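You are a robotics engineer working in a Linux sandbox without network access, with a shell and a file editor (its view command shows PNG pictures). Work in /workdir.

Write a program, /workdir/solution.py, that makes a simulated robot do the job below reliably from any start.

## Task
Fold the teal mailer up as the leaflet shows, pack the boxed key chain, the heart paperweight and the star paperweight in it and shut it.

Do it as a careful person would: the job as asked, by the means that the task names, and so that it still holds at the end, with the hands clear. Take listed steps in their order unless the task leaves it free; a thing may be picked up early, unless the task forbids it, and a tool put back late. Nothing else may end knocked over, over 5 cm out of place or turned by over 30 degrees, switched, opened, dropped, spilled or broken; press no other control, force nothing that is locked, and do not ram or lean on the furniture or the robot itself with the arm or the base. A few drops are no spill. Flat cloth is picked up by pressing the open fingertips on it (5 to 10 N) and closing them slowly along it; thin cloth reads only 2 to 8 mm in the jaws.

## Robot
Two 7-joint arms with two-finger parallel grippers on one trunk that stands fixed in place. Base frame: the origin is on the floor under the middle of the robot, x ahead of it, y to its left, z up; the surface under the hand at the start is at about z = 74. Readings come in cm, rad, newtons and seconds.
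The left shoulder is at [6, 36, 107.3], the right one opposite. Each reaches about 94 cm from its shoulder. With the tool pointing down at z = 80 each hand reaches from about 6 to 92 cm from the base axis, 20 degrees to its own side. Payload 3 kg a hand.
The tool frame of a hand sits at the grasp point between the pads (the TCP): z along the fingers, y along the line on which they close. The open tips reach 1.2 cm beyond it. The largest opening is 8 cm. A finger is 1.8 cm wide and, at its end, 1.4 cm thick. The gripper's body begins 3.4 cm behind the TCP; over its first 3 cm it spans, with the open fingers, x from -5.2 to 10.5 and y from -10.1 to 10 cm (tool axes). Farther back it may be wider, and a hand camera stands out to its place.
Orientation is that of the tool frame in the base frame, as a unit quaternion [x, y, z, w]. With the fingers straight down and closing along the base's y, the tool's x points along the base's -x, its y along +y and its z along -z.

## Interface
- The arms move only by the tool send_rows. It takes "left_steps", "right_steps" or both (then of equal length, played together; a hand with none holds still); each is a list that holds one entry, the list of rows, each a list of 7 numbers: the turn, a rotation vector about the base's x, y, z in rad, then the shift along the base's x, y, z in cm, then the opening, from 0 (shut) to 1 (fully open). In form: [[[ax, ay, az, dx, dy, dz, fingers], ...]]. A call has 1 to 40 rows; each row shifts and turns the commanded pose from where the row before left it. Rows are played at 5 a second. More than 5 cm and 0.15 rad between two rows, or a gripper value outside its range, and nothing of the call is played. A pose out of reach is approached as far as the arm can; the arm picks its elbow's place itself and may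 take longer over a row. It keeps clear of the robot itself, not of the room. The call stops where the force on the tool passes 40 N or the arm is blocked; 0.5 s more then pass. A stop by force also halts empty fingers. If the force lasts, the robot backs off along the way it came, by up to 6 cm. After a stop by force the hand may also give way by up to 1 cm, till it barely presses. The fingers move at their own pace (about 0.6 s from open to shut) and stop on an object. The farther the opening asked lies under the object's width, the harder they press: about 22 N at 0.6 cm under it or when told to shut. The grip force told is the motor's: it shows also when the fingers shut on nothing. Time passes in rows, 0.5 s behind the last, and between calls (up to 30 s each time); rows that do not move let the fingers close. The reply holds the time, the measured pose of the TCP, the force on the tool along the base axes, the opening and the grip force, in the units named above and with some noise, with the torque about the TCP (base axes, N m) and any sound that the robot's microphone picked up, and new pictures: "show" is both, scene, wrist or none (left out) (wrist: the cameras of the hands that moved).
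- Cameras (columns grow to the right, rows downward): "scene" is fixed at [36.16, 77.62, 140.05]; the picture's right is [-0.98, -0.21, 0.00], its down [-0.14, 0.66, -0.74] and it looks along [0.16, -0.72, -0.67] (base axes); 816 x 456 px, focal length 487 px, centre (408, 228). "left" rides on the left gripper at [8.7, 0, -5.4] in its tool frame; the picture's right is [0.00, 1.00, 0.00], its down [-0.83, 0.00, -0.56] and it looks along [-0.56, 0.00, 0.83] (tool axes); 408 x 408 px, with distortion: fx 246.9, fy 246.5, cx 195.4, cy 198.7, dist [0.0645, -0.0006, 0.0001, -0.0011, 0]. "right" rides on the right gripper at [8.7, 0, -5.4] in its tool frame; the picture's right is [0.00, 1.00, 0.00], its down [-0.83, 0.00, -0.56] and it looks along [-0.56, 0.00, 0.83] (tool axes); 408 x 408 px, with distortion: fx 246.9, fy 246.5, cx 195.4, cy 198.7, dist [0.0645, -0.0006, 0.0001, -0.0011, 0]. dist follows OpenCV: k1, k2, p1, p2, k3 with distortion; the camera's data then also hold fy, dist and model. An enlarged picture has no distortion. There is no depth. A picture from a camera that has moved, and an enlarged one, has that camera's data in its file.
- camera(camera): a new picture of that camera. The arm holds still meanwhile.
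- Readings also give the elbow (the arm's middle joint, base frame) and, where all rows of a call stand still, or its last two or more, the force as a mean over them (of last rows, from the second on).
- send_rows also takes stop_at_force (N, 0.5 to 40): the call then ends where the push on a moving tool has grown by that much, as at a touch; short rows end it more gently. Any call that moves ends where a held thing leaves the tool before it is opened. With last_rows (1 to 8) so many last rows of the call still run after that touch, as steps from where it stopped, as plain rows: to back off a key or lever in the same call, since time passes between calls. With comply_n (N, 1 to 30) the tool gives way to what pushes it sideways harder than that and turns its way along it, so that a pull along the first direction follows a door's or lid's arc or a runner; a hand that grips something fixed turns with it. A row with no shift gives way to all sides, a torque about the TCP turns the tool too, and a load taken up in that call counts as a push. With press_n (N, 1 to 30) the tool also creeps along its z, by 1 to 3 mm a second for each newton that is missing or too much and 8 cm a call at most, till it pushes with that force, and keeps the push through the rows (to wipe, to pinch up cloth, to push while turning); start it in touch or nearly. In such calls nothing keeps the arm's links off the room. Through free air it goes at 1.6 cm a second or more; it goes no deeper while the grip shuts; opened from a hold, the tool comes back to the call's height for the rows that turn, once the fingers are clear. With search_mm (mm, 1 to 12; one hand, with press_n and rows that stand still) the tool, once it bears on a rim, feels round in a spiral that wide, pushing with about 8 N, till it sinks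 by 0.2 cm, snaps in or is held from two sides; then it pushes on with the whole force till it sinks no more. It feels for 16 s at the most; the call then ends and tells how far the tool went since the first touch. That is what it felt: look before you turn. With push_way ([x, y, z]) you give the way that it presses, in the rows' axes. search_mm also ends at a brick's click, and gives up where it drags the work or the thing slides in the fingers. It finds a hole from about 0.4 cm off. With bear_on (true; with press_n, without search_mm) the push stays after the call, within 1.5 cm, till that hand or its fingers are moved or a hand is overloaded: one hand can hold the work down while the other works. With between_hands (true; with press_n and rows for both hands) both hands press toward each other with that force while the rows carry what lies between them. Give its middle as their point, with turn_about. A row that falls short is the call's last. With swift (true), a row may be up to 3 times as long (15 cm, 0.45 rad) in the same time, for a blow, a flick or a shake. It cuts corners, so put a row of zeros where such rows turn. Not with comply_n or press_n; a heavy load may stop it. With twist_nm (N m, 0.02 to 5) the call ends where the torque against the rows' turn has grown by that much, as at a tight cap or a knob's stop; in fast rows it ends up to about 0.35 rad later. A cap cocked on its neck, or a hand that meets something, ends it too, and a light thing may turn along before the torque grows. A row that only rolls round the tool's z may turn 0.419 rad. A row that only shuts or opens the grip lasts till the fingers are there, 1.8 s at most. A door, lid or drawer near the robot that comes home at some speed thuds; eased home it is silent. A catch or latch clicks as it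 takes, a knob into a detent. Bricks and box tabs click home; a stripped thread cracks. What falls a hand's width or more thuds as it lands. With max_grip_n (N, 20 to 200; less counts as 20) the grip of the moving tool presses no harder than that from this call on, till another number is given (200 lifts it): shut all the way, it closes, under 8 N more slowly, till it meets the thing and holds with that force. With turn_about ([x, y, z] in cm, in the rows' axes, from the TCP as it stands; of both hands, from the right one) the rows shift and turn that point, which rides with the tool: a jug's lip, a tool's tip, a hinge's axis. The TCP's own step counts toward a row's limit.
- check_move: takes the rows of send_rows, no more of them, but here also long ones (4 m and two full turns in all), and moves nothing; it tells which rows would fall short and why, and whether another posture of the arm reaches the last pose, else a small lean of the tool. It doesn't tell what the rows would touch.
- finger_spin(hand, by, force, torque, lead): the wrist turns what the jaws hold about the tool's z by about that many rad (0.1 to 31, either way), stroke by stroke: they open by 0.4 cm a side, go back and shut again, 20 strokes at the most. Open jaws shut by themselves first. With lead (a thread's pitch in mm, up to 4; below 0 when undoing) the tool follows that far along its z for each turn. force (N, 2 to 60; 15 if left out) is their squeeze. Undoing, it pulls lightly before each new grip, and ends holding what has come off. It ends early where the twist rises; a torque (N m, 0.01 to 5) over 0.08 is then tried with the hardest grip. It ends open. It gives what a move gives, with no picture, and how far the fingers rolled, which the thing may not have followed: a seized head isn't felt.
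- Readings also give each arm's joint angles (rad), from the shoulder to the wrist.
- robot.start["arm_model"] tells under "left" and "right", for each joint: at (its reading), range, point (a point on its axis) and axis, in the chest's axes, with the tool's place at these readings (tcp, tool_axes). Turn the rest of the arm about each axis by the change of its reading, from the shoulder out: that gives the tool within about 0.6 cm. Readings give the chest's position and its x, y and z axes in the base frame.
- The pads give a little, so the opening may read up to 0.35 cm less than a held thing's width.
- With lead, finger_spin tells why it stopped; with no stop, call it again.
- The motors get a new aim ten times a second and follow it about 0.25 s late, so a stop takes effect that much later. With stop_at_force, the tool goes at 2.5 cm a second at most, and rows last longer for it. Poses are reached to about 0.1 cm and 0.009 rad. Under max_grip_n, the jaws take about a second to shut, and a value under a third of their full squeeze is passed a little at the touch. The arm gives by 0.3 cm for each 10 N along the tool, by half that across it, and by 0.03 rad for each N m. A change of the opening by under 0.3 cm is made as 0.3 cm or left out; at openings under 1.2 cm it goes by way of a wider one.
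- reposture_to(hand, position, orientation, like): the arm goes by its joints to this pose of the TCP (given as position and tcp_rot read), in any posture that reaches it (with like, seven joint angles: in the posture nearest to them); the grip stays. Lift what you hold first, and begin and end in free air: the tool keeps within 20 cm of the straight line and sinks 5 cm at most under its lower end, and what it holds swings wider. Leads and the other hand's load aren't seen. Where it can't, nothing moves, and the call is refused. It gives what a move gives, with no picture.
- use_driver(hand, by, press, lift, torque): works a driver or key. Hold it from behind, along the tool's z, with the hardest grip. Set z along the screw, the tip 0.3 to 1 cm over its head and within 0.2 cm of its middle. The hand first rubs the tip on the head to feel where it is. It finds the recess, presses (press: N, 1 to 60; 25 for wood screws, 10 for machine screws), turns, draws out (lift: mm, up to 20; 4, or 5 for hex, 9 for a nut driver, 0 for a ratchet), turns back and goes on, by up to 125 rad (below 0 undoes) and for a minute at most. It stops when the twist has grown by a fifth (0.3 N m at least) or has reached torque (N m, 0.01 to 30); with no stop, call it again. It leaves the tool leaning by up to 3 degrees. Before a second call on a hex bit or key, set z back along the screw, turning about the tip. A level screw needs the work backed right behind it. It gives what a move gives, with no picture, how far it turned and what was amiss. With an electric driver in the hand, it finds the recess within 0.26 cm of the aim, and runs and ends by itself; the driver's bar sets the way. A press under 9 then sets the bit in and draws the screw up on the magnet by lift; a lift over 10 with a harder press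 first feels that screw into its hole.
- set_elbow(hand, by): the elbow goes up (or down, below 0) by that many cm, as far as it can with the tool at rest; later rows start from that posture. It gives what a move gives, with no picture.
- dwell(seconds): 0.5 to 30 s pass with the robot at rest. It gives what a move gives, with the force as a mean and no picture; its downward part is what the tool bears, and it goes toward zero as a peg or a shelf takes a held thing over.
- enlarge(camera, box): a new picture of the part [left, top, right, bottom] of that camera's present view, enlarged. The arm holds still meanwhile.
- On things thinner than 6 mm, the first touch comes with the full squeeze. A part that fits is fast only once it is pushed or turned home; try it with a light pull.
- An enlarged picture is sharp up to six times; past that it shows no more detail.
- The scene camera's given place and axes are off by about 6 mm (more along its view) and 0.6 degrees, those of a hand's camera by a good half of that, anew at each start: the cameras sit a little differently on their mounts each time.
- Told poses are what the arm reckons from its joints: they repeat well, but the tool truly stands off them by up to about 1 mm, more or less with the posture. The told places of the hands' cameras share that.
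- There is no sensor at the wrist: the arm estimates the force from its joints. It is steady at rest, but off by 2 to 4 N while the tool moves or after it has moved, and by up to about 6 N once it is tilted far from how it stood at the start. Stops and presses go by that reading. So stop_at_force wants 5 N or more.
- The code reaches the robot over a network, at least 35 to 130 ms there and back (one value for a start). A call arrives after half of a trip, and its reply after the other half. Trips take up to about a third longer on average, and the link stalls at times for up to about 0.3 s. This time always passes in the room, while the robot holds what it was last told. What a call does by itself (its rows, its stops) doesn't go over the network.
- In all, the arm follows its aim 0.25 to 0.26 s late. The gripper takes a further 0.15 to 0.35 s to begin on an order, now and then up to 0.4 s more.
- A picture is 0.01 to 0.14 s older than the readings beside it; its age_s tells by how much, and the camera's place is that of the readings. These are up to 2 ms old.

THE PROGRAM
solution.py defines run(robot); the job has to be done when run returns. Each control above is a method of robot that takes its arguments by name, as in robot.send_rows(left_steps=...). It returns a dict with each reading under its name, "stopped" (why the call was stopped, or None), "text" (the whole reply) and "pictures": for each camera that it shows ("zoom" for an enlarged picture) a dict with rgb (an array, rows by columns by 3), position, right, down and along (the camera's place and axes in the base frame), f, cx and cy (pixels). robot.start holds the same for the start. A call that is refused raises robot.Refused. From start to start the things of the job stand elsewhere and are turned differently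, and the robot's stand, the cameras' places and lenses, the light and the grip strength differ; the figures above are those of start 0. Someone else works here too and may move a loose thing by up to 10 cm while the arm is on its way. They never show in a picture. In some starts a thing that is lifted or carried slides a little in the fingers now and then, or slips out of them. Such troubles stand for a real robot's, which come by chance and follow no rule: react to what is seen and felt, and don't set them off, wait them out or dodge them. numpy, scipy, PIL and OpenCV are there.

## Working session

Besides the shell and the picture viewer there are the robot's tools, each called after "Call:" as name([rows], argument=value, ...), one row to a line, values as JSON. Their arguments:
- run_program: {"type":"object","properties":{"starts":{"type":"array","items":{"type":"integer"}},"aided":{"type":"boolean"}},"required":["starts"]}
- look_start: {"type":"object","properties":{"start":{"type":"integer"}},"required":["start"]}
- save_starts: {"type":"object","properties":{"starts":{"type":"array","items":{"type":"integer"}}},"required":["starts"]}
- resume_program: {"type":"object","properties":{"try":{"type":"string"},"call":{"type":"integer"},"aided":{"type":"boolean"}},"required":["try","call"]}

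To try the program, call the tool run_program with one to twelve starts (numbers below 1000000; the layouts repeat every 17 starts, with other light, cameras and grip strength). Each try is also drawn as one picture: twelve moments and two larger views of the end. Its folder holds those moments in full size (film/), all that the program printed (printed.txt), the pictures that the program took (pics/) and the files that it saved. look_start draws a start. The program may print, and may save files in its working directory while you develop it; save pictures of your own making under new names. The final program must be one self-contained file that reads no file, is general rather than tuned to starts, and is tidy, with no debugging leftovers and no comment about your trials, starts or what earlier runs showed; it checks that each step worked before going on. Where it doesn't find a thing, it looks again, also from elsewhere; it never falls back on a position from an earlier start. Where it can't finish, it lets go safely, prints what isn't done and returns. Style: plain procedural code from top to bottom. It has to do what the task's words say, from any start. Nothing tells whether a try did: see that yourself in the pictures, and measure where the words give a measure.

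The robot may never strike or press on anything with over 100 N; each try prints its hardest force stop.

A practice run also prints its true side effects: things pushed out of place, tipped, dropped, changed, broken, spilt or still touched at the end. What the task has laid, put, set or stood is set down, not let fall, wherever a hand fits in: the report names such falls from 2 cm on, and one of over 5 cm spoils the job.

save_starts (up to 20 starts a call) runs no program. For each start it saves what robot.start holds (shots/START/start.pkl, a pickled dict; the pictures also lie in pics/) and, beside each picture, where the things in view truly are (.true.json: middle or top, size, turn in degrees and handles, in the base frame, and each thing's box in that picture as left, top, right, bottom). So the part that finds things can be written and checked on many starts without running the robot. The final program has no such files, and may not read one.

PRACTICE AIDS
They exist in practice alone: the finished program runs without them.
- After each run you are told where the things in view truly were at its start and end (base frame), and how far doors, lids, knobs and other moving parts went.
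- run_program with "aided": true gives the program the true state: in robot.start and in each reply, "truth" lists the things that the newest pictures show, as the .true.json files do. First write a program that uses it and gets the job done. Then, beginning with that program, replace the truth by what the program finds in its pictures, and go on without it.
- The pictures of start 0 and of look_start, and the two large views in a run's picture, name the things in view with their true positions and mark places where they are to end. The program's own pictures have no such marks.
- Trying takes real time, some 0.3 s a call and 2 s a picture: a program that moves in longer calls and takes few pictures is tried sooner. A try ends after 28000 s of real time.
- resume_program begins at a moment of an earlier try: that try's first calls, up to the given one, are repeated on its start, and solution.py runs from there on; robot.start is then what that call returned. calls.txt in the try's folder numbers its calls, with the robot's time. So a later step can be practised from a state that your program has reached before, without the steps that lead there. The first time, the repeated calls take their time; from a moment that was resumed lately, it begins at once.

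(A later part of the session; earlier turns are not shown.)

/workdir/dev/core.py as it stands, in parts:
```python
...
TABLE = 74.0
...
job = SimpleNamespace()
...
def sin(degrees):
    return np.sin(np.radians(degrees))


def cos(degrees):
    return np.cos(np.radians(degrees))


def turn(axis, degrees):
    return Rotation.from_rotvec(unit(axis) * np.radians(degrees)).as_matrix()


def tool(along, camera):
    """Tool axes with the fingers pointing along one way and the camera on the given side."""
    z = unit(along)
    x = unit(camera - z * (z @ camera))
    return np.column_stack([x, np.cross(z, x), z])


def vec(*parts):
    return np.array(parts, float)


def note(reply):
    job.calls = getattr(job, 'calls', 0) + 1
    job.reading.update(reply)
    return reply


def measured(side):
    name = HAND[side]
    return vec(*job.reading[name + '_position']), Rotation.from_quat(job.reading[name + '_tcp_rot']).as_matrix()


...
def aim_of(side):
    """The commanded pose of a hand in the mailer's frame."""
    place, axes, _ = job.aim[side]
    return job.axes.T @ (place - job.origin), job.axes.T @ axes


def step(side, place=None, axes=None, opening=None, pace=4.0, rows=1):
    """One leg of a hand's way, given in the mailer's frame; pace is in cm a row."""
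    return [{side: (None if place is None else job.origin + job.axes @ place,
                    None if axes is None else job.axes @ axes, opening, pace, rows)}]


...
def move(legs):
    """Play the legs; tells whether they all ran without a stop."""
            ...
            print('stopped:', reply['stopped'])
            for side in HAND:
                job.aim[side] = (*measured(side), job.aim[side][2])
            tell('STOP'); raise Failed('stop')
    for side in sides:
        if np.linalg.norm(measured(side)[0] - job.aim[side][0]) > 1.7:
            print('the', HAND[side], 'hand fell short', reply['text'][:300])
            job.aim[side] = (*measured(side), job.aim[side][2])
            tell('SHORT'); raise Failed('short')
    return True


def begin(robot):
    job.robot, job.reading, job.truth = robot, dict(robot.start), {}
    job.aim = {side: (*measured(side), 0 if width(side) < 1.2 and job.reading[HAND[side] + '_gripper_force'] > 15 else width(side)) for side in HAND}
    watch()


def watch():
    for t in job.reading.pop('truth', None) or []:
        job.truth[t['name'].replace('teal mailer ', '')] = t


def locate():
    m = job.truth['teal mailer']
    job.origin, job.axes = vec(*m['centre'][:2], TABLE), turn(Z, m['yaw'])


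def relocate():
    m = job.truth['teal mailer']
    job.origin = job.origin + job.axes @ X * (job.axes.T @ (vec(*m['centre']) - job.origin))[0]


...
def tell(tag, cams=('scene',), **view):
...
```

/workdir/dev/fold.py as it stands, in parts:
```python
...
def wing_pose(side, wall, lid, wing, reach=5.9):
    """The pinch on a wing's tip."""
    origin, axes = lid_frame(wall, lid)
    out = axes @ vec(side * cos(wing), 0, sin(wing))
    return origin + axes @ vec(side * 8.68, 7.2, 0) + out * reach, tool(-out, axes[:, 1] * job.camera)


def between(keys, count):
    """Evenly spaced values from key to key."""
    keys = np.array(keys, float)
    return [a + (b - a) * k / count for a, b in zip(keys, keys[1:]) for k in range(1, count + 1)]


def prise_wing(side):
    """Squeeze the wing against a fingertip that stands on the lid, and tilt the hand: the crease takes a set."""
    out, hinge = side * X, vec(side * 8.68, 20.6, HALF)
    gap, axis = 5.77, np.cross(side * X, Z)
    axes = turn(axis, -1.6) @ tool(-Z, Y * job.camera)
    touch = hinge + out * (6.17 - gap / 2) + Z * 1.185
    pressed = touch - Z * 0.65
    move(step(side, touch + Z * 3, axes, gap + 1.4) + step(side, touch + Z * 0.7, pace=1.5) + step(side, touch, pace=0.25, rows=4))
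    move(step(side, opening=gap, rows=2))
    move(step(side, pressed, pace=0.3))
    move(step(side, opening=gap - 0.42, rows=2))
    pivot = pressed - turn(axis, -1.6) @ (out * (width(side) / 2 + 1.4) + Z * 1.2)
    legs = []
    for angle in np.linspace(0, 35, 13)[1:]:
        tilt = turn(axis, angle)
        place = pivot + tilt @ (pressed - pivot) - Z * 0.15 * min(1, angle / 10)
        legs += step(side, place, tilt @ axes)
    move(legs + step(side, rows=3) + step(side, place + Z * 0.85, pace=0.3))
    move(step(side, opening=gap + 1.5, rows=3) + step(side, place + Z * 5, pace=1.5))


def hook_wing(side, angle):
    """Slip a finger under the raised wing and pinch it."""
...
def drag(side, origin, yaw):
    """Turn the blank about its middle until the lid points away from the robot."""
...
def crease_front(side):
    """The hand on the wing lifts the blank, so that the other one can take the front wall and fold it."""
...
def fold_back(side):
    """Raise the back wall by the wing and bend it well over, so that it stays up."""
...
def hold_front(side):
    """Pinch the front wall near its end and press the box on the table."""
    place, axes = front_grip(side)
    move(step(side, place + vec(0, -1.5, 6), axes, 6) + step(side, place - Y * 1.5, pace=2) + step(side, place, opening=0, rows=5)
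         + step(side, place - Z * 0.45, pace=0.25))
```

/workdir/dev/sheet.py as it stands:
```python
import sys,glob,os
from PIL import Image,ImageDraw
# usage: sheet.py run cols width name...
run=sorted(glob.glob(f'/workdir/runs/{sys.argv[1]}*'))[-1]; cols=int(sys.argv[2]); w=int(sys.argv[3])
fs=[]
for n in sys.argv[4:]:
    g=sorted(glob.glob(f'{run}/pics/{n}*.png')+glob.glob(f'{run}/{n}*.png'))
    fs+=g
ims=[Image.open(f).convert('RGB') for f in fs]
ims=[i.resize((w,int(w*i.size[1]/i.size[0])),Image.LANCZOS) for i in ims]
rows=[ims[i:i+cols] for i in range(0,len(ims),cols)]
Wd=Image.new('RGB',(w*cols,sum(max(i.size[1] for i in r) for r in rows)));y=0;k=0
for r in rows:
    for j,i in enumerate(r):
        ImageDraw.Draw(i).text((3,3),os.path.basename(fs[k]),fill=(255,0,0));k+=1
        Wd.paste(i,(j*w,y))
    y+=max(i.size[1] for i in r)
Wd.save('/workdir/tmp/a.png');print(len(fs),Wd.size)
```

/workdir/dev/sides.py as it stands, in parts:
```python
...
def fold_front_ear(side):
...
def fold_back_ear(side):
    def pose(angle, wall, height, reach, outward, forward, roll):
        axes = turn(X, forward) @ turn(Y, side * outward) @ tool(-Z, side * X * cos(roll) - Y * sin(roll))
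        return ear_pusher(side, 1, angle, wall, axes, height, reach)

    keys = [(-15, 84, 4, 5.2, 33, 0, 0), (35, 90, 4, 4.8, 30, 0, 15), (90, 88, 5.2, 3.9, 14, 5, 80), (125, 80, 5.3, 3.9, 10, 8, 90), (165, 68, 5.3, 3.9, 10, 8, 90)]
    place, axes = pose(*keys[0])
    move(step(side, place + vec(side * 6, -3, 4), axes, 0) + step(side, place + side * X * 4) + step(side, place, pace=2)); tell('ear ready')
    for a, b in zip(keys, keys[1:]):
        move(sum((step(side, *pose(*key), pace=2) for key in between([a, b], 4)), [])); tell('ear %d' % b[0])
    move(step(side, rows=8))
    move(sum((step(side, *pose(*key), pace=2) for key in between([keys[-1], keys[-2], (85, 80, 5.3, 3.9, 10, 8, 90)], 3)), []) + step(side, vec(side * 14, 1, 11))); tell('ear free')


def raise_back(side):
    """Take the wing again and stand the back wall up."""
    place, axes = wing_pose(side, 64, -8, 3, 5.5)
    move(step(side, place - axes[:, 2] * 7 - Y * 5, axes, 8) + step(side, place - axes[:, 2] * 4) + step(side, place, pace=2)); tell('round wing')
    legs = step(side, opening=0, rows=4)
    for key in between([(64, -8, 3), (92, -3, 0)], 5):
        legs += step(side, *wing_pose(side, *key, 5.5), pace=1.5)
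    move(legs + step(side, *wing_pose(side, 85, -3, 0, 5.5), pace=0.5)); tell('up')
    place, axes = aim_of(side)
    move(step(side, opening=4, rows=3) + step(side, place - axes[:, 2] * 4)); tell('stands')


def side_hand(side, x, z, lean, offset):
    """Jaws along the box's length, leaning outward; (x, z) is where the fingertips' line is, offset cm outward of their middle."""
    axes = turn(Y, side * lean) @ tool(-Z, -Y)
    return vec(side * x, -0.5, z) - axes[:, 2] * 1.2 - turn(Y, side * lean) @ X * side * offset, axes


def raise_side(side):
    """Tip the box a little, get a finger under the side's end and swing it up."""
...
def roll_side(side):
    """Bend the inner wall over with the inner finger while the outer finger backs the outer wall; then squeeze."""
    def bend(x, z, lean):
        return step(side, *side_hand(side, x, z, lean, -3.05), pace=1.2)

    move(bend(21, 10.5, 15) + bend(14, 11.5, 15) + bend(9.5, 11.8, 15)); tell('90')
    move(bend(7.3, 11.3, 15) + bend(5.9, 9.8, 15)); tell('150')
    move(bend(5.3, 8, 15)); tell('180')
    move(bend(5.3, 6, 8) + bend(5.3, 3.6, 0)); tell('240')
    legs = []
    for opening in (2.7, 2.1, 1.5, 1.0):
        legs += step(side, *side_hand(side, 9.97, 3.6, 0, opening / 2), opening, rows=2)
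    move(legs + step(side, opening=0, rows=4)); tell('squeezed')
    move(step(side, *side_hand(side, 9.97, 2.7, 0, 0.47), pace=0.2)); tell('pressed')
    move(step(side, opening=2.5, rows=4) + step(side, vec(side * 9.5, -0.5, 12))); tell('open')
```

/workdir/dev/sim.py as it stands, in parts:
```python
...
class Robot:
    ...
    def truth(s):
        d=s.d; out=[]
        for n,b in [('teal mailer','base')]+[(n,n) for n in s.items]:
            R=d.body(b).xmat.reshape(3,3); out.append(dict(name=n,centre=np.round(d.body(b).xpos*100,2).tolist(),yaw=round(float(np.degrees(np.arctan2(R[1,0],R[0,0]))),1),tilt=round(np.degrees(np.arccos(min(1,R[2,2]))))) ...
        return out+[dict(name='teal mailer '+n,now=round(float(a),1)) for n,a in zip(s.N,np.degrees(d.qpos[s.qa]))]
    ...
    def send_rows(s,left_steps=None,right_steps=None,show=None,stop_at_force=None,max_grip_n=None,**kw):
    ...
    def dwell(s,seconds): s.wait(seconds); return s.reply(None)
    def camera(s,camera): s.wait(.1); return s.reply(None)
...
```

```bash
cd /workdir/dev; cat > m1.py <<'E'


def run(robot):
    begin(robot); locate(); job.camera = -1; s = -1
    if robot.start['time_s'] < 5:
        move(step(s, vec(-12, 20, 12), tool(-Z, -Y))); tell('over')
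        for k in range(2):
            locate(); prise_wing(s); tell('prise', ('scene', 'left'))
        locate(); hook_wing(s, job.truth['left lid wing']['now']); tell('hook'); locate()
        drag(s, vec(48, 17, 74), -90); tell('drag'); locate()
    crease_front(s); hold_front(-s); tell('holds'); fold_back(s); relocate()
    fold_front_ear(s); fold_back_ear(s); raise_back(s); relocate(); raise_side(s); roll_side(s)
E
cat core.py fold.py sides.py m1.py > ../solution.py
```

```text
(no output)
```

Call:
resume_program(try="032_start16", call=23, aided=true)

```text
start 16: the program crashed; ended at 139 s after 67 calls; force stops 1, the hardest at 45 N; side effects: mailer front is still touched; mailer left side is still touched; mailer left inner is still touched; picture: runs/033_start16/film.png
truly, at the start (base frame, cm): teal mailer middle [47.7, 18.1, 74.1], turned -97.0 degrees; boxed key chain middle [43.9, -17.2, 74.8], turned -28.0 degrees; teal mailer inside top [48.1, 18.1, 74.3], turned -97.0 degrees; heart paperweight middle [59.8, -3.9, 74.8], turned 58.0 degrees; star paperweight middle [68.2, -5.8, 74.8], turned -126.0 degrees; teal mailer left back ear middle [58.7, 29.2, 74.1], turned to 0.0 degrees (shut 90.0, open 0.0); teal mailer back wall middle [57.4, 17.0, 74.1], turned to -0.0 degrees (shut 90.0, open 0.0); teal mailer left lid wing middle [68.3, 27.2, 74.1], turned to 0.0 degrees (shut 90.0, open 0.0); teal mailer left outer wall middle [49.2, 31.5, 74.1], turned to 0.0 degrees (shut 90.0, open 0.0); teal mailer lid middle [67.0, 15.8, 74.1], turned to -0.0 degrees (shut 90.0, open 0.0); teal mailer left wall top middle [49.7, 35.5, 74.1], turned to 0.0 degrees (shut 90.0, open 0.0); teal mailer left inner wall middle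 [50.2, 39.4, 74.1], turned to 0.0 degrees (shut 90.0, open 0.0); teal mailer tuck flap middle [76.2, 14.7, 74.1], turned to -0.0 degrees (shut 90.0, open 0.0); teal mailer left front ear middle [39.5, 31.4, 74.1], turned to -0.0 degrees (shut 90.0, open 0.0); teal mailer right back ear middle [55.8, 4.8, 74.1], turned to 0.0 degrees (shut 90.0, open 0.0); teal mailer right lid wing middle [65.6, 4.5, 74.1], turned to 0.0 degrees (shut 90.0, open 0.0)
truly, at the end (base frame, cm): teal mailer middle [48.3, 16.8, 74.1], turned -91.0 degrees; teal mailer inside top [48.7, 16.8, 74.3], turned -91.0 degrees; star paperweight middle [68.2, -5.8, 74.8], turned -126.0 degrees; teal mailer left wall top middle [48.4, 26.4, 81.8], turned to 30.0 degrees (shut 90.0, open 0.0); teal mailer left inner wall middle [48.4, 23.1, 80.3], turned to 88.7 degrees (shut 90.0, open 0.0); teal mailer left outer wall middle [48.4, 26.6, 77.8], turned to 90.7 degrees (shut 90.0, open 0.0); teal mailer left front ear middle [44.8, 26.0, 77.8], turned to 98.6 degrees (shut 90.0, open 0.0); teal mailer left back ear middle [53.3, 26.0, 78.4], turned to 93.9 degrees (shut 90.0, open 0.0); teal mailer right front ear middle [41.7, 4.7, 77.7], turned to 0.2 degrees (shut 90.0, open 0.0); teal mailer front wall middle [41.9, 16.9, 77.8], turned to 86.3 degrees (shut 90.0, open 0.0); teal mailer right outer wall middle [48.0, 3.3, 74.2], turned to 0.4 degrees (shut 90.0, open 0.0); teal mailer back wall middle [55.7, 16.7, 77.6], turned to 68.5 degrees (shut 90.0, open 0.0); teal mailer left lid wing middle [60.0, 28.1, 86.3], turned to 3.4 degrees (shut 90.0, open 0.0); teal mailer right back ear middle [55.5, 4.4, 77.4], turned to -0.9 degrees (shut 90.0, open 0.0); teal mailer lid middle [59.9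, 16.6, 86.2], turned to -6.6 degrees (shut 90.0, open 0.0); teal mailer right lid wing middle [59.7, 5.2, 86.3], turned to 1.2 degrees (shut 90.0, open 0.0)
truly, parts that move: teal mailer left back ear turns from 90 (shut) to 0 (open) degrees: 0 at the start, -4.7 to 149.2 on the way, 93.9 at the end; teal mailer back wall turns from 90 (shut) to 0 (open) degrees: -0 at the start, -0.7 to 137.8 on the way, 68.5 at the end; teal mailer left lid wing turns from 90 (shut) to 0 (open) degrees: 0 at the start, 0 to 64.6 on the way, 3.4 at the end; teal mailer left outer wall turns from 90 (shut) to 0 (open) degrees: 0 at the start, -0.2 to 91.2 on the way, 90.7 at the end; teal mailer lid turns from 90 (shut) to 0 (open) degrees: -0 at the start, -102.3 to 13.4 on the way, -6.6 at the end; teal mailer left wall top turns from 90 (shut) to 0 (open) degrees: 0 at the start, 0 to 48.5 on the way, 30 at the end; teal mailer left inner wall turns from 90 (shut) to 0 (open) degrees: 0 at the start, 0 to 88.7 on the way, 88.7 at the end; teal mailer tuck flap turns from 90 (shut) to 0 (open) degrees: -0 at the start, -0 to 1.1 on the way, 0.9 at the end
d 0.1,0.3,0.1 -1/0 | lfe164 | L 1,1,0 w0.00 R 1,-1,10 w0.27 
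#31  88 ear free: d 0.1,0.3,0.1 -1/0 | lfe92 | L 0,-1,0 w0.00 R 1,-1,10 w0.27 
#33  92 ear ready: d 0.5,0.6,0.1 -4/0 | lw7 lbe11 F86 | L -9,2,2 w0.00 R 4,-0,11 w0.29 
#35  94 ear 35: d 0.1,0.2,0.2 -1/0 | lw4 lbe44 B81 | L 0,2,-1 w0.00 R 3,-1,10 w0.27 
#37  96 ear 90: d 0.1,0.2,0.1 -1/0 | lbe88 B69 | L -1,1,-0 w0.00 R 3,-2,12 w0.27 
#39  98 ear 125: d 0.1,0.3,0.1 -1/0 | lbe115 B62 | L -1,-1,-0 w0.00 R 2,-1,10 w0.27 
#41 100 ear 165: d 0.1,0.3,0.1 -1/0 | lbe149 B45 | L 1,-1,-0 w0.00 R 2,-1,10 w0.27 
#44 104 ear free: d 0.1,0.3,0.1 -1/0 | lbe83 B55 | L 0,-1,0 w0.00 R 4,-1,10 w0.27 
#46 108 round wing: d 0.1,0.3,0.1 -1/0 |  | L -0,-0,1 w7.99 R 1,-1,11 w0.27 
#48 112 up: d 0.1,0.3,0.2 -1/1 | lw2 lid-7 B88 | L -2,1,1 w0.23 R 2,-1,10 w0.27 
#50 114 stands: d 0.1,0.3,0.1 -1/0 | lw3 B72 | L -0,1,3 w4.03 R 2,-1,10 w0.27 
#53 120 under: d 0.5,0.2,0.9 -1/3 | ro2 | L -2,0,0 w6.55 R 0,-1,2 w0.29 
#55 122 down: d 0.2,0.2,0.1 -1/0 | B70 lo8 lt8 li7 ro0 | L -3,0,-0 w6.57 R 9,-1,12 w0.29 
#57 128 upright: d 0.0,0.3,0.1 -1/0 | lbe91 lo90 | L -1,-0,-0 w6.53 R 4,0,10 w0.27 
#59 130 let go: d 0.0,0.3,0.1 -1/0 | lbe83 lo45 lt2 li1 | L 1,0,-0 w3.33 R 1,-0,11 w0.27 
#61 134 90: d 0.0,0.3,0.1 -1/0 | lbe89 lo89 lt5 li4 | L -1,-2,-0 w3.31 R 1,1,10 w0.27 
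#63 135 150: d 0.1,0.3,0.1 -1/0 | lbe98 lo91 lt48 li13 | L -3,-1,2 w3.31 R 2,-0,10 w0.27 
#65 136 180: d 0.1,0.3,0.1 -1/0 | li48 | L -3,-2,7 w3.31 R 1,0,11 w0.27 
stopped: stopped in row 4 (left hand): the force on the tool passed its limit at 45 N (the readings are from after the stop); the commanded pose is now the measured one
#67 139 STOP: d 0.1,0.4,0.1 -1/0 | lbe94 lt30 li89 | L -1,-0,6 w3.40 R 1,1,-1 w0.29 
Traceback (most recent call last):
  File "solution.py", line 378, in run
    fold_front_ear(s); fold_back_ear(s); raise_back(s); relocate(); raise_side(s); roll_side(s)
                                                                                   ~~~~~~~~~^^^
  File "solution.py", line 360, in roll_side
    move(bend(5.3, 6, 8) + bend(5.3, 3.6, 0)); tell('240')
    ~~~~^^^^^^^^^^^^^^^^^^^^^^^^^^^^^^^^^^^^^
  File "solution.py", line 104, in move
    tell('STOP'); raise Failed('stop')
                  ^^^^^^^^^^^^^^^^^^^^
<run_path>.Failed: stop
```

```bash
cd /workdir; head -16 runs/033_start16/printed.txt | cut -c1-200; ls runs/033_start16/pics | grep png | tr '\n' ' '
```

```text
#3  42 lowered: d 0.0,0.2,1.4 0/7 | lw64 lid4 B3 | L -0,-0,4 w0.23 R 1,-1,-1 w4.01 
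#5  44 pinched: d 0.0,0.2,0.3 0/1 | lid0 B1 F49 | L -1,1,3 w0.23 R 1,-1,-0 w0.29 
#7  47 122: d 0.0,0.1,0.1 0/0 | F119 | L 0,-2,5 w0.23 R 0,-0,4 w0.27 
#9  50 released: d 0.1,0.1,0.2 0/0 | F59 | L 1,1,4 w0.23 R 0,-1,-1 w3.98 
#11  53 holds: d 0.1,-0.0,0.1 0/0 | F87 | L 3,0,3 w0.23 R 2,-3,11 w0.27 
#13  55 35: d -0.0,-0.2,0.9 1/7 | lw51 lid13 B15 F94 ro2 | L -1,8,3 w0.23 R 2,-3,12 w0.29 
#15  58 75: d -0.0,-0.2,0.2 1/1 | lw31 lid4 B68 F88 | L 2,4,3 w0.23 R 1,-4,11 w0.29 
#17  60 95: d -0.1,-0.3,0.1 2/0 | lid-22 B82 | L -3,7,8 w0.29 R 2,-4,12 w0.29 
#19  66 138: d -0.0,-0.2,0.1 1/0 | lw28 lbe-5 lid-102 B138 rbe-5 ro0 | L -4,-0,10 w0.23 R 2,-4,11 w0.29 
#21  69 88: d 0.1,-0.1,0.1 0/0 | lw30 lbe-1 lid-58 B87 rbe-1 | L -1,1,5 w0.23 R 1,-4,12 w0.29 
#23  74 upright: d 0.1,0.1,0.1 0/0 | lw4 lid-6 | L 1,2,6 w0.23 R -0,-2,11 w0.27 
#25  77 free: d 0.1,0.1,0.2 -1/0 | B72 | L -0,1,2 w4.03 R 1,-2,11 w0.29 
#27  81 ear ready: d 0.0,0.2,0.1 -1/0 |  | L 0,-0,0 w0.00 R -2,-2,9 w0.27 
#29  86 ear in: d 0.1,0.3,0.1 -1/0 | lfe164 | L 1,1,0 w0.00 R 1,-1,10 w0.27 
#31  88 ear free: d 0.1,0.3,0.1 -1/0 | lfe92 | L 0,-1,0 w0.00 R 1,-1,10 w0.27 
#33  92 ear ready: d 0.5,0.6,0.1 -4/0 | lw7 lbe11 F86 | L -9,2,2 w0.00 R 4,-0,11 w0.29 
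029_scene.png 033_scene.png 035_scene.png 037_scene.png 039_scene.png 041_scene.png 043_scene.png 045_scene.png 047_scene.png 050_scene.png 052_scene.png 055_scene.png 057_scene.png 059_scene.png 062_scene.png 064_scene.png 066_scene.png 068_scene.png 070_scene.png 072_scene.png 074_scene.png 077_scene.png 079_scene.png 081_scene.png 083_scene.png 086_scene.png 088_scene.png 090_scene.png 092_scene.png 094_scene.png 096_scene.png 098_scene.png 100_scene.png 
```

```bash
cd /workdir/dev
cat > m2.py <<'E'


def run(robot):
    begin(robot); locate(); job.camera = -1; side = -1
    def way(*keys):
        poses = [wing_pose(side, *key, 6.07) for key in between(keys, 3)]
        return sum((step(side, place - Z * 0.1, axes, pace=1.2) for place, axes in poses), [])
    keys = [(141, -105, 30), (147, -110, 30), (153, -115, 30), (159, -120, 30), (165, -125, 30), (171, -130, 30)]
    for a, b in zip(keys, keys[1:]):
        move(way(a, b)); tell('%d' % b[0])
        if np.linalg.norm(job.reading['left_ft_force']) > 24: break
    move(step(side, rows=20)); tell('held')
    move(way(b, (141, -105, 30), (112, -85, 30), (90, -68, 30))); tell('90')
    move(step(side, opening=0.8, rows=5) + step(side, opening=2, rows=4) + step(side, opening=4, rows=4) + step(side, opening=7, rows=4)); tell('open')
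    note(robot.dwell(seconds=15)); tell('later')
E
cat core.py fold.py sides.py m2.py > ../solution.py
```

```text
(no output)
```

Call:
resume_program(try="033_start16", call=42, aided=true)

```text
start 16: the program crashed; ended at 66 s after 0 calls; force stops 0; side effects: mailer front is still touched; mailer left dust is still touched; picture: runs/034_start16/film.png
truly, at the start (base frame, cm): teal mailer middle [47.7, 18.1, 74.1], turned -97.0 degrees; boxed key chain middle [43.9, -17.2, 74.8], turned -28.0 degrees; teal mailer inside top [48.1, 18.1, 74.3], turned -97.0 degrees; heart paperweight middle [59.8, -3.9, 74.8], turned 58.0 degrees; star paperweight middle [68.2, -5.8, 74.8], turned -126.0 degrees; teal mailer left back ear middle [58.7, 29.2, 74.1], turned to 0.0 degrees (shut 90.0, open 0.0); teal mailer back wall middle [57.4, 17.0, 74.1], turned to -0.0 degrees (shut 90.0, open 0.0); teal mailer left lid wing middle [68.3, 27.2, 74.1], turned to 0.0 degrees (shut 90.0, open 0.0); teal mailer left outer wall middle [49.2, 31.5, 74.1], turned to 0.0 degrees (shut 90.0, open 0.0); teal mailer lid middle [67.0, 15.8, 74.1], turned to -0.0 degrees (shut 90.0, open 0.0); teal mailer left wall top middle [49.7, 35.5, 74.1], turned to 0.0 degrees (shut 90.0, open 0.0); teal mailer left inner wall middle [50.2, 39.4, 74.1], turned to 0.0 degrees (shut 90.0, open 0.0); teal mailer tuck flap middle [76.2, 14.7, 74.1], turned to -0.0 degrees (shut 90.0, open 0.0); teal mailer left front ear middle [39.5, 31.4, 74.1], turned to -0.0 degrees (shut 90.0, open 0.0); teal mailer right back ear middle [55.8, 4.8, 74.1], turned to 0.0 degrees (shut 90.0, open 0.0); teal mailer right lid wing middle [65.6, 4.5, 74.1], turned to 0.0 degrees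 (shut 90.0, open 0.0)
truly, at the end (base frame, cm): teal mailer middle [47.7, 17.1, 74.1], turned -89.0 degrees; teal mailer inside top [48.1, 17.1, 74.3], turned -89.0 degrees; star paperweight middle [68.2, -5.8, 74.8], turned -126.0 degrees; teal mailer left lid wing middle [52.4, 28.3, 83.6], turned to 27.7 degrees (shut 90.0, open 0.0); teal mailer right front ear middle [41.6, 4.8, 77.7], turned to 0.2 degrees (shut 90.0, open 0.0); teal mailer front wall middle [41.4, 17.0, 77.8], turned to 87.7 degrees (shut 90.0, open 0.0); teal mailer left back ear middle [51.2, 29.4, 76.7], turned to -4.7 degrees (shut 90.0, open 0.0); teal mailer right outer wall middle [47.9, 3.6, 74.1], turned to 0.0 degrees (shut 90.0, open 0.0); teal mailer left outer wall middle [47.5, 30.6, 74.1], turned to 0.0 degrees (shut 90.0, open 0.0); teal mailer back wall middle [51.1, 17.2, 76.6], turned to 137.8 degrees (shut 90.0, open 0.0); teal mailer left wall top middle [47.4, 34.6, 74.2], turned to 0.0 degrees (shut 90.0, open 0.0); teal mailer right lid wing middle [53.5, 5.8, 82.6], turned to 1.3 degrees (shut 90.0, open 0.0); teal mailer lid middle [53.3, 17.2, 82.5], turned to -102.3 degrees (shut 90.0, open 0.0); teal mailer left inner wall middle [47.4, 38.5, 74.2], turned to -0.0 degrees (shut 90.0, open 0.0); teal mailer tuck flap middle [60.8, 17.3, 88.0], turned to 1.0 degrees (shut 90.0, open 0.0); mailer leaflet middle [90.9, 14.5, 87.3], turned -99.0 degrees
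truly, parts that move: teal mailer left back ear turns from 90 (shut) to 0 (open) degrees: 0 at the start, -4.7 to 0.3 on the way, -4.7 at the end; teal mailer back wall turns from 90 (shut) to 0 (open) degrees: -0 at the start, -0.7 to 137.8 on the way, 137.8 at the end; teal mailer left lid wing turns from 90 (shut) to 0 (open) degrees: 0 at the start, 0 to 64.6 on the way, 27.7 at the end; teal mailer left outer wall turns from 90 (shut) to 0 (open) degrees: 0 at the start, -0.2 to 0.6 on the way, 0 at the end; teal mailer lid turns from 90 (shut) to 0 (open) degrees: -0 at the start, -102.3 to 13.4 on the way, -102.3 at the end; teal mailer left wall top turns from 90 (shut) to 0 (open) degrees: 0 at the start, 0 to 0 on the way, 0 at the end; teal mailer left inner wall turns from 90 (shut) to 0 (open) degrees: 0 at the start, 0 to 0 on the way, -0 at the end; teal mailer tuck flap turns from 90 (shut) to 0 (open) degrees: -0 at the start, -0 to 1.1 on the way, 1 at the end
Traceback (most recent call last):
  File "solution.py", line 370, in run
    begin(robot); locate(); job.camera = -1; side = -1
                  ~~~~~~^^
  File "solution.py", line 125, in locate
    m = job.truth['teal mailer']
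        ~~~~~~~~~^^^^^^^^^^^^^^^
KeyError: 'teal mailer'
```

```bash
cd /workdir/dev; sed -n 40,44p ../runs/033_start16/calls.txt; python - <<'E'
s=open('core.py').read()
s=s.replace("""def locate():
""","""def locate():
    for c in ('scene', 'left', 'right'):
        if 'teal mailer' not in job.truth:
            note(job.robot.camera(camera=c)); watch()
""")
open('core.py','w').write(s)
E
cat core.py fold.py sides.py m2.py > ../solution.py
```

```text
40 59.7 s camera
41 66.0 s send_rows
42 66.1 s camera
43 68.8 s send_rows
44 68.9 s camera
```

Call:
resume_program(try="033_start16", call=42, aided=true)

```text
start 16: the program ran to its end; ended at 99 s after 12 calls; force stops 0; side effects: mailer front is still touched; picture: runs/035_start16/film.png
truly, at the start (base frame, cm): teal mailer middle [47.7, 18.1, 74.1], turned -97.0 degrees; boxed key chain middle [43.9, -17.2, 74.8], turned -28.0 degrees; teal mailer inside top [48.1, 18.1, 74.3], turned -97.0 degrees; heart paperweight middle [59.8, -3.9, 74.8], turned 58.0 degrees; star paperweight middle [68.2, -5.8, 74.8], turned -126.0 degrees; teal mailer left back ear middle [58.7, 29.2, 74.1], turned to 0.0 degrees (shut 90.0, open 0.0); teal mailer back wall middle [57.4, 17.0, 74.1], turned to -0.0 degrees (shut 90.0, open 0.0); teal mailer left lid wing middle [68.3, 27.2, 74.1], turned to 0.0 degrees (shut 90.0, open 0.0); teal mailer left outer wall middle [49.2, 31.5, 74.1], turned to 0.0 degrees (shut 90.0, open 0.0); teal mailer lid middle [67.0, 15.8, 74.1], turned to -0.0 degrees (shut 90.0, open 0.0); teal mailer left wall top middle [49.7, 35.5, 74.1], turned to 0.0 degrees (shut 90.0, open 0.0); teal mailer left inner wall middle [50.2, 39.4, 74.1], turned to 0.0 degrees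 (shut 90.0, open 0.0); teal mailer tuck flap middle [76.2, 14.7, 74.1], turned to -0.0 degrees (shut 90.0, open 0.0); teal mailer left front ear middle [39.5, 31.4, 74.1], turned to -0.0 degrees (shut 90.0, open 0.0); teal mailer right back ear middle [55.8, 4.8, 74.1], turned to 0.0 degrees (shut 90.0, open 0.0); teal mailer right lid wing middle [65.6, 4.5, 74.1], turned to 0.0 degrees (shut 90.0, open 0.0)
truly, at the end (base frame, cm): teal mailer middle [48.1, 16.9, 74.2], turned -91.0 degrees; boxed key chain middle [43.9, -17.2, 74.8], turned -28.0 degrees; teal mailer inside top [48.5, 16.9, 74.3], turned -91.0 degrees; teal mailer left lid wing middle [61.9, 27.6, 83.6], turned to 33.3 degrees (shut 90.0, open 0.0); teal mailer right front ear middle [41.6, 4.7, 77.7], turned to 0.2 degrees (shut 90.0, open 0.0); teal mailer front wall middle [41.7, 17.0, 77.8], turned to 87.1 degrees (shut 90.0, open 0.0); teal mailer left back ear middle [56.0, 28.9, 77.4], turned to -14.9 degrees (shut 90.0, open 0.0); teal mailer right outer wall middle [47.9, 3.4, 74.2], turned to 0.0 degrees (shut 90.0, open 0.0); teal mailer right wall top middle [47.8, -0.6, 74.2], turned to 0.5 degrees (shut 90.0, open 0.0); teal mailer back wall middle [55.1, 16.8, 77.7], turned to 75.7 degrees (shut 90.0, open 0.0); teal mailer lid middle [62.0, 16.6, 82.1], turned to -67.2 degrees (shut 90.0, open 0.0); teal mailer left outer wall middle [48.3, 30.4, 74.2], turned to 0.0 degrees (shut 90.0, open 0.0); teal mailer left wall top middle [48.3, 34.4, 74.2], turned to -0.0 degrees (shut 90.0, open 0.0); teal mailer right inner wall middle [47.7, -4.5, 74.2], turned to 0.4 degrees (shut 90.0, open 0.0); teal mailer left inner wall middle [48.4, 38.3, 74.2], turned to -0.0 degrees (shut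 90.0, open 0.0); teal mailer left front ear middle [41.9, 29.2, 77.7], turned to 0.0 degrees (shut 90.0, open 0.0)
truly, parts that move: teal mailer left back ear turns from 90 (shut) to 0 (open) degrees: 0 at the start, -33.8 to 0 on the way, -14.9 at the end; teal mailer back wall turns from 90 (shut) to 0 (open) degrees: -0 at the start, -0 to 149.6 on the way, 75.7 at the end; teal mailer left lid wing turns from 90 (shut) to 0 (open) degrees: 0 at the start, 0 to 33.3 on the way, 33.3 at the end; teal mailer left outer wall turns from 90 (shut) to 0 (open) degrees: 0 at the start, 0 to 0 on the way, 0 at the end; teal mailer lid turns from 90 (shut) to 0 (open) degrees: -0 at the start, -111.8 to -0 on the way, -67.2 at the end; teal mailer left wall top turns from 90 (shut) to 0 (open) degrees: 0 at the start, 0 to 0 on the way, -0 at the end; teal mailer left inner wall turns from 90 (shut) to 0 (open) degrees: 0 at the start, 0 to 0 on the way, -0 at the end; teal mailer tuck flap turns from 90 (shut) to 0 (open) degrees: -0 at the start, -0 to 0.9 on the way, 0.9 at the end
#2  67 147: d 0.0,0.0,0.1 0/0 | lw28 F88 lbe-12 B143 lid-106 | L -7,8,18 w0.25 R 2,-4,11 w0.29 
#4  69 153: d 0.0,0.0,0.1 0/0 | lbe-24 B148 lid-110 | L -8,11,25 w0.25 R 1,-3,10 w0.29 
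#6  74 held: d 0.0,0.0,0.1 0/0 | lbe-34 rw5 lid-112 | L -7,7,19 w0.25 R 2,-4,12 w0.29 
#8  77 90: d 0.1,0.1,0.1 -1/0 | lbe-15 B93 lid-71 | L -1,-0,8 w0.23 R 1,-4,12 w0.29 
#10  84 open: d 0.2,0.3,0.1 -2/0 | lw33 B76 lid-67 | L 0,0,1 w6.97 R 1,-3,10 w0.27 
#12  99 later: d 0.2,0.4,0.2 -2/0 |  | L 0,0,1 w6.97 R 0,-2,10 w0.27
```

```bash
cd /workdir/dev
python - <<'E'
s=open('sides.py').read()
s=s.replace("keys = [(-15, 84, 4, 5.2, 33, 0, 0), ","keys = [(-38, 78, 4, 5.2, 33, 0, 0), ")
s=s.replace("""    move(legs + step(side, *wing_pose(side, 85, -3, 0, 5.5), pace=0.5)); tell('up')""","""    move(legs + step(side, *wing_pose(side, 84, 2, 0, 5.5), pace=0.3)); tell('up')""").replace("(64, -8, 3), (92, -3, 0)","(64, -8, 3), (93, 6, 0)")
s=s.replace("move(step(side, opening=4, rows=3) + step(side, place - axes[:, 2] * 4)); tell('stands')","move(step(side, opening=1.3, rows=4) + step(side, opening=2.5, rows=3) + step(side, opening=4, rows=3) + step(side, place - axes[:, 2] * 4)); tell('stands')")
s=s.replace("""    move(bend(5.3, 6, 8) + bend(5.3, 3.6, 0)); tell('240')
""","""    for z, lean in ((6.9, 11), (5.8, 7), (4.7, 3), (3.6, 0)):
        move(step(side, *side_hand(side, 5.3, z, lean, -3.05), pace=0.4)); tell('z %.1f' % z)
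""")
s=s.replace("""    legs = []
    for opening in (2.7, 2.1, 1.5, 1.0):
        legs += step(side, *side_hand(side, 9.97, 3.6, 0, opening / 2), opening, rows=2)
    move(legs + step(side, opening=0, rows=4)); tell('squeezed')""","""    for opening in (2.6, 2.0, 1.4):
        move(step(side, *side_hand(side, 9.97, 3.6, 0, opening / 2), opening, rows=3)); tell('w %.1f' % opening)
    move(step(side, *side_hand(side, 9.97, 3.6, 0, 0.47), opening=0, rows=4)); tell('squeezed'); print(job.reading['text'][-300:])""")
s=s.replace("pace=0.2)); tell('pressed')","pace=0.2)); tell('pressed'); print(job.reading['text'][-300:])")
open('sides.py','w').write(s)
E
cat > m2.py <<'E'


def run(robot):
    begin(robot); locate(); job.camera = -1; s = side = -1
    def way(*keys):
        poses = [wing_pose(side, *key, 6.07) for key in between(keys, 5)]
        return sum((step(side, place - Z * 0.1, axes, pace=1.8) for place, axes in poses), [])
    note(robot.dwell(seconds=8))
    job.aim[s] = (job.aim[s][0] - job.axes @ vec(-0.2, 0.3, 0.6), *job.aim[s][1:])
    move(way((150, -112, 30), (112, -80, 30), (88, -58, 30))); tell('88')
    move(way((88, -58, 30), (86, 17, 25), (86, 0, -28), (86, -5, 3))); tell('upright')
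    place, axes = aim_of(side)
    move(step(side, opening=4, rows=3) + step(side, place - axes[:, 2] * 5)); tell('free'); relocate()
    fold_front_ear(s); fold_back_ear(s); raise_back(s); relocate(); raise_side(s); roll_side(s)
E
cat core.py fold.py sides.py m2.py > ../solution.py; sed -n 44,50p ../runs/035_start16/calls.txt
```

```text
44 67.5 s camera
45 68.8 s send_rows
46 68.9 s camera
47 73.6 s send_rows
48 73.7 s camera
49 76.8 s send_rows
50 76.9 s camera
```

Call:
resume_program(try="035_start16", call=48, aided=true)

```text
start 16: the program crashed; ended at 158 s after 49 calls; force stops 1, the hardest at 46 N; side effects: mailer front is still touched; mailer left side is still touched; mailer left inner is still touched; picture: runs/036_start16/film.png
truly, at the start (base frame, cm): teal mailer middle [47.7, 18.1, 74.1], turned -97.0 degrees; boxed key chain middle [43.9, -17.2, 74.8], turned -28.0 degrees; teal mailer inside top [48.1, 18.1, 74.3], turned -97.0 degrees; heart paperweight middle [59.8, -3.9, 74.8], turned 58.0 degrees; star paperweight middle [68.2, -5.8, 74.8], turned -126.0 degrees; teal mailer left back ear middle [58.7, 29.2, 74.1], turned to 0.0 degrees (shut 90.0, open 0.0); teal mailer back wall middle [57.4, 17.0, 74.1], turned to -0.0 degrees (shut 90.0, open 0.0); teal mailer left lid wing middle [68.3, 27.2, 74.1], turned to 0.0 degrees (shut 90.0, open 0.0); teal mailer left outer wall middle [49.2, 31.5, 74.1], turned to 0.0 degrees (shut 90.0, open 0.0); teal mailer lid middle [67.0, 15.8, 74.1], turned to -0.0 degrees (shut 90.0, open 0.0); teal mailer left wall top middle [49.7, 35.5, 74.1], turned to 0.0 degrees (shut 90.0, open 0.0); teal mailer left inner wall middle [50.2, 39.4, 74.1], turned to 0.0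 degrees (shut 90.0, open 0.0); teal mailer tuck flap middle [76.2, 14.7, 74.1], turned to -0.0 degrees (shut 90.0, open 0.0); teal mailer left front ear middle [39.5, 31.4, 74.1], turned to -0.0 degrees (shut 90.0, open 0.0); teal mailer right back ear middle [55.8, 4.8, 74.1], turned to 0.0 degrees (shut 90.0, open 0.0); teal mailer right lid wing middle [65.6, 4.5, 74.1], turned to 0.0 degrees (shut 90.0, open 0.0)
truly, at the end (base frame, cm): teal mailer middle [48.3, 16.9, 74.1], turned -91.0 degrees; boxed key chain middle [43.9, -17.2, 74.8], turned -28.0 degrees; teal mailer inside top [48.7, 16.9, 74.3], turned -91.0 degrees; teal mailer left wall top middle [48.4, 26.3, 81.6], turned to 57.1 degrees (shut 90.0, open 0.0); teal mailer left inner wall middle [48.4, 22.4, 82.1], turned to 27.7 degrees (shut 90.0, open 0.0); teal mailer left outer wall middle [48.4, 26.6, 77.8], turned to 90.7 degrees (shut 90.0, open 0.0); teal mailer left front ear middle [44.8, 26.0, 77.8], turned to 98.3 degrees (shut 90.0, open 0.0); teal mailer right front ear middle [41.7, 4.7, 77.7], turned to 0.3 degrees (shut 90.0, open 0.0); teal mailer front wall middle [41.9, 17.0, 77.8], turned to 86.3 degrees (shut 90.0, open 0.0); teal mailer left back ear middle [53.1, 25.8, 78.3], turned to 99.6 degrees (shut 90.0, open 0.0); teal mailer right outer wall middle [48.0, 3.4, 74.2], turned to 0.5 degrees (shut 90.0, open 0.0); teal mailer left lid wing middle [58.8, 26.3, 87.3], turned to 70.4 degrees (shut 90.0, open 0.0); teal mailer back wall middle [55.6, 16.7, 77.6], turned to 71.8 degrees (shut 90.0, open 0.0); teal mailer right wall top middle [48.0, -0.6, 74.2], turned to 1.1 degrees (shut 90.0, open 0.0); teal mailer lid middle [60.6, 16.7, 85.6], turned to -22.4 degrees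 (shut 90.0, open 0.0); teal mailer right inner wall middle [47.9, -4.5, 74.4], turned to 0.4 degrees (shut 90.0, open 0.0)
truly, parts that move: teal mailer left back ear turns from 90 (shut) to 0 (open) degrees: 0 at the start, -35.4 to 152.9 on the way, 99.6 at the end; teal mailer back wall turns from 90 (shut) to 0 (open) degrees: -0 at the start, -0 to 149.8 on the way, 71.8 at the end; teal mailer left lid wing turns from 90 (shut) to 0 (open) degrees: 0 at the start, 0 to 128.3 on the way, 70.4 at the end; teal mailer left outer wall turns from 90 (shut) to 0 (open) degrees: 0 at the start, -4 to 91 on the way, 90.7 at the end; teal mailer lid turns from 90 (shut) to 0 (open) degrees: -0 at the start, -112.1 to -0 on the way, -22.4 at the end; teal mailer left wall top turns from 90 (shut) to 0 (open) degrees: 0 at the start, 0 to 58.1 on the way, 57.1 at the end; teal mailer left inner wall turns from 90 (shut) to 0 (open) degrees: 0 at the start, 0 to 27.7 on the way, 27.7 at the end; teal mailer tuck flap turns from 90 (shut) to 0 (open) degrees: -0 at the start, -0 to 0.9 on the way, 0.9 at the end
| L 0,-1,0 w0.00 R 4,-2,12 w0.27 
#15 108 ear ready: d 0.3,0.5,0.1 -3/0 | lbe-15 B89 lid-18 | L -1,1,-0 w0.00 R 5,-2,12 w0.27 
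#17 110 ear 35: d -0.1,0.1,0.3 0/1 | lbe23 lo-4 lt3 B104 | L -5,8,1 w0.00 R 8,-3,14 w0.29 
#19 112 ear 90: d 0.2,0.5,0.2 -3/1 | lw59 lbe85 lo-2 lt1 B88 | L -4,0,-0 w0.00 R 4,-2,12 w0.27 
#21 114 ear 125: d 0.3,0.5,0.3 -3/1 | lw92 lbe115 B83 | L -3,-0,-1 w0.00 R 4,-2,12 w0.27 
#23 115 ear 165: d 0.4,0.8,0.2 -5/0 | lw128 lbe153 B68 lid-22 | L -3,-0,-1 w0.00 R 1,-1,10 w0.29 
#26 120 ear free: d 0.2,0.5,0.1 -3/0 | lw71 lbe85 lo0 | L 0,0,1 w0.00 R 2,-1,11 w0.27 
#28 124 round wing: d 0.2,0.5,0.1 -2/0 |  | L -2,1,2 w7.99 R 1,-1,10 w0.27 
#30 130 up: d 0.2,0.5,0.1 -2/0 |  | L -0,1,2 w0.00 R 2,-1,9 w0.27 
#32 134 stands: d 0.2,0.5,0.1 -2/0 |  | L -1,1,2 w4.00 R 1,-1,10 w0.27 
#35 140 under: d 0.4,0.4,1.0 -2/4 | ro2 B71 rt2 rbe-10 | L -1,-1,-0 w6.50 R -2,1,3 w0.29 
#37 142 down: d -0.0,0.4,0.1 -2/0 | lo12 lt6 ro0 li5 | L -1,-1,-2 w6.52 R 5,1,10 w0.29 
#39 148 upright: d -0.1,0.5,0.1 -2/0 | lbe91 lo90 lt9 li8 | L -2,-1,1 w6.52 R 2,0,8 w0.27 
#41 150 let go: d -0.4,0.4,0.3 -1/1 | lbe85 lo45 lt1 li1 | L -0,-0,0 w3.29 R -1,-2,11 w0.27 
#43 154 90: d -0.1,0.4,0.2 -2/0 | lbe89 lo90 lt7 li6 | L -1,-1,-0 w3.29 R -0,-1,8 w0.29 
#45 156 150: d -0.1,0.4,0.2 -2/0 | lbe97 lt48 li15 | L -2,-1,1 w3.28 R 0,-1,9 w0.27 
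#47 157 180: d -0.1,0.4,0.1 -2/0 | lbe101 lt58 li24 | L -5,-9,24 w3.29 R 0,0,8 w0.27 
stopped: stopped in row 3 (left hand): the force on the tool passed its limit at 46 N (the readings are from after the stop); the commanded pose is now the measured one
#49 158 STOP: d -0.1,0.6,0.1 -2/0 | li28 | L -0,-1,3 w3.29 R 1,-3,5 w0.29 
Traceback (most recent call last):
  File "solution.py", line 383, in run
    fold_front_ear(s); fold_back_ear(s); raise_back(s); relocate(); raise_side(s); roll_side(s)
                                                                                   ~~~~~~~~~^^^
  File "solution.py", line 364, in roll_side
    move(step(side, *side_hand(side, 5.3, z, lean, -3.05), pace=0.4)); tell('z %.1f' % z)
    ~~~~^^^^^^^^^^^^^^^^^^^^^^^^^^^^^^^^^^^^^^^^^^^^^^^^^^^^^^^^^^^^^
  File "solution.py", line 104, in move
    tell('STOP'); raise Failed('stop')
                  ^^^^^^^^^^^^^^^^^^^^
<run_path>.Failed: stop
```

```bash
cd /workdir; head -8 runs/036_start16/printed.txt | cut -c1-200; ls runs/036_start16/pics | grep png | tr '\n' ' '; python dev/sheet.py 036 3 440 $(ls runs/036_start16/pics | grep png | sed -n '3p;7p;8p;9p;11p;22p' | sed 's/.png//')
```

```text
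#3  85 88: d 0.1,0.2,0.1 -1/0 | lw30 F88 lbe-18 rw5 B90 lid-60 | L 1,1,2 w0.23 R 0,-4,12 w0.29 
#5  91 upright: d 0.1,0.4,0.2 -2/0 | lw5 rw1 lid-10 rbe-14 | L 2,0,1 w0.23 R -0,-1,10 w0.27 
#7  93 free: d 0.1,0.4,0.2 -2/0 | B85 | L 1,1,1 w4.03 R -2,0,8 w0.29 
#9  97 ear ready: d 0.1,0.4,0.2 -2/0 |  | L -0,-1,0 w0.00 R -0,-1,10 w0.27 
#11 102 ear in: d 0.1,0.4,0.2 -2/0 | lid-16 lfe165 | L -5,3,-2 w0.00 R 4,-3,12 w0.27 
#13 104 ear free: d 0.1,0.4,0.1 -2/0 | lfe92 | L 0,-1,0 w0.00 R 4,-2,12 w0.27 
#15 108 ear ready: d 0.3,0.5,0.1 -3/0 | lbe-15 B89 lid-18 | L -1,1,-0 w0.00 R 5,-2,12 w0.27 
#17 110 ear 35: d -0.1,0.1,0.3 0/1 | lbe23 lo-4 lt3 B104 | L -5,8,1 w0.00 R 8,-3,14 w0.29 
063_scene.png 067_scene.png 070_scene.png 072_scene.png 074_scene.png 076_scene.png 078_scene.png 080_scene.png 082_scene.png 084_scene.png 086_scene.png 088_scene.png 091_scene.png 093_scene.png 095_scene.png 097_scene.png 100_scene.png 102_scene.png 104_scene.png 106_scene.png 108_scene.png 110_scene.png 112_scene.png 114_scene.png 6 (1320, 490)
```

View /workdir/tmp/a.png

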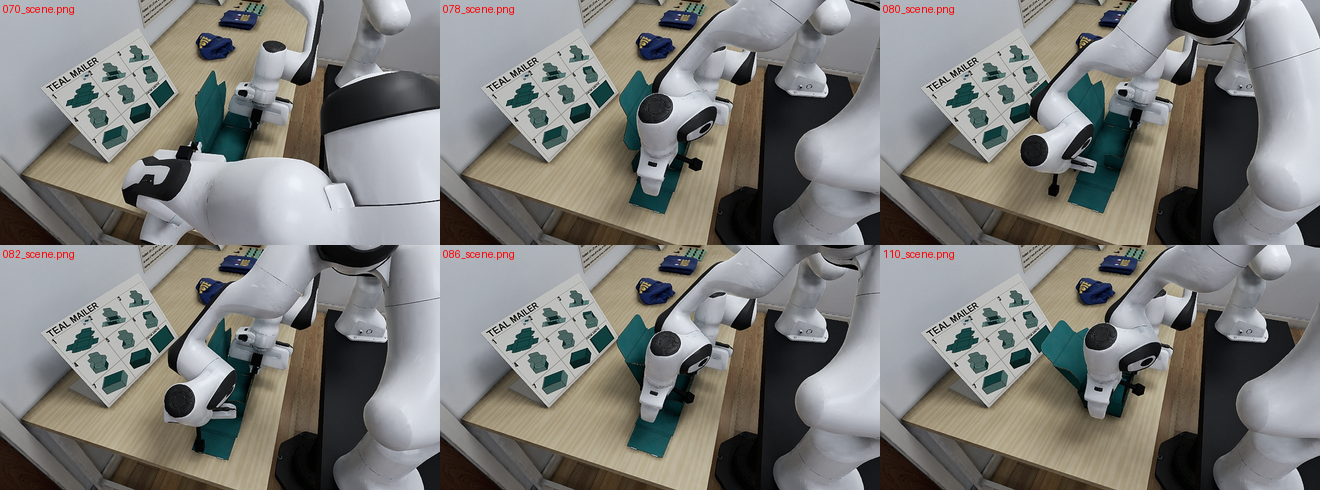

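```bash
cd /workdir/dev
cat > m3.py <<'E'


def run(robot):
    begin(robot); job.origin, job.axes = vec(50, -33, TABLE), turn(Z, -90); job.truth = {}
    s = 1
    tests = [(0, 0), (90, 35), (90, 45), (90, 60), (90, 75), (45, 45), (45, 65), (0, 35), (0, 60), (-45, 45), (-45, 65), (-75, 50), (-75, 65), (-90, 50), (-90, 62), (-90, 75)]
    for roll, lean in tests:
        axes = turn(Y, lean) @ tool(-Z, X * sin(roll) - Y * cos(roll))
        try:
            move(step(s, vec(0, 0, 13), None) + step(s, vec(0, 0, 13), axes))
        except Exception as e:
            print('skip', roll, lean); continue
        for rows in ([[0, 0, 0, 0, 0, -0.5, 0]] * 26,):
            r = note(robot.send_rows(right_steps=[rows], stop_at_force=6))
        p, R = measured(s); job.aim[s] = (p, R, 0)
        print(roll, lean, 'down in tool', np.round(-R[2], 3), 'z %.2f' % (p[2] - 74), np.round(r['right_ft_force']), np.round(r['right_moment'], 2), (r['stopped'] or '')[:20], r['right_joint angles'][6])
E
cat core.py m3.py | sed "s/tell('SHORT'); //; s/tell('STOP'); //" > ../solution.py
```

```text
(no output)
```

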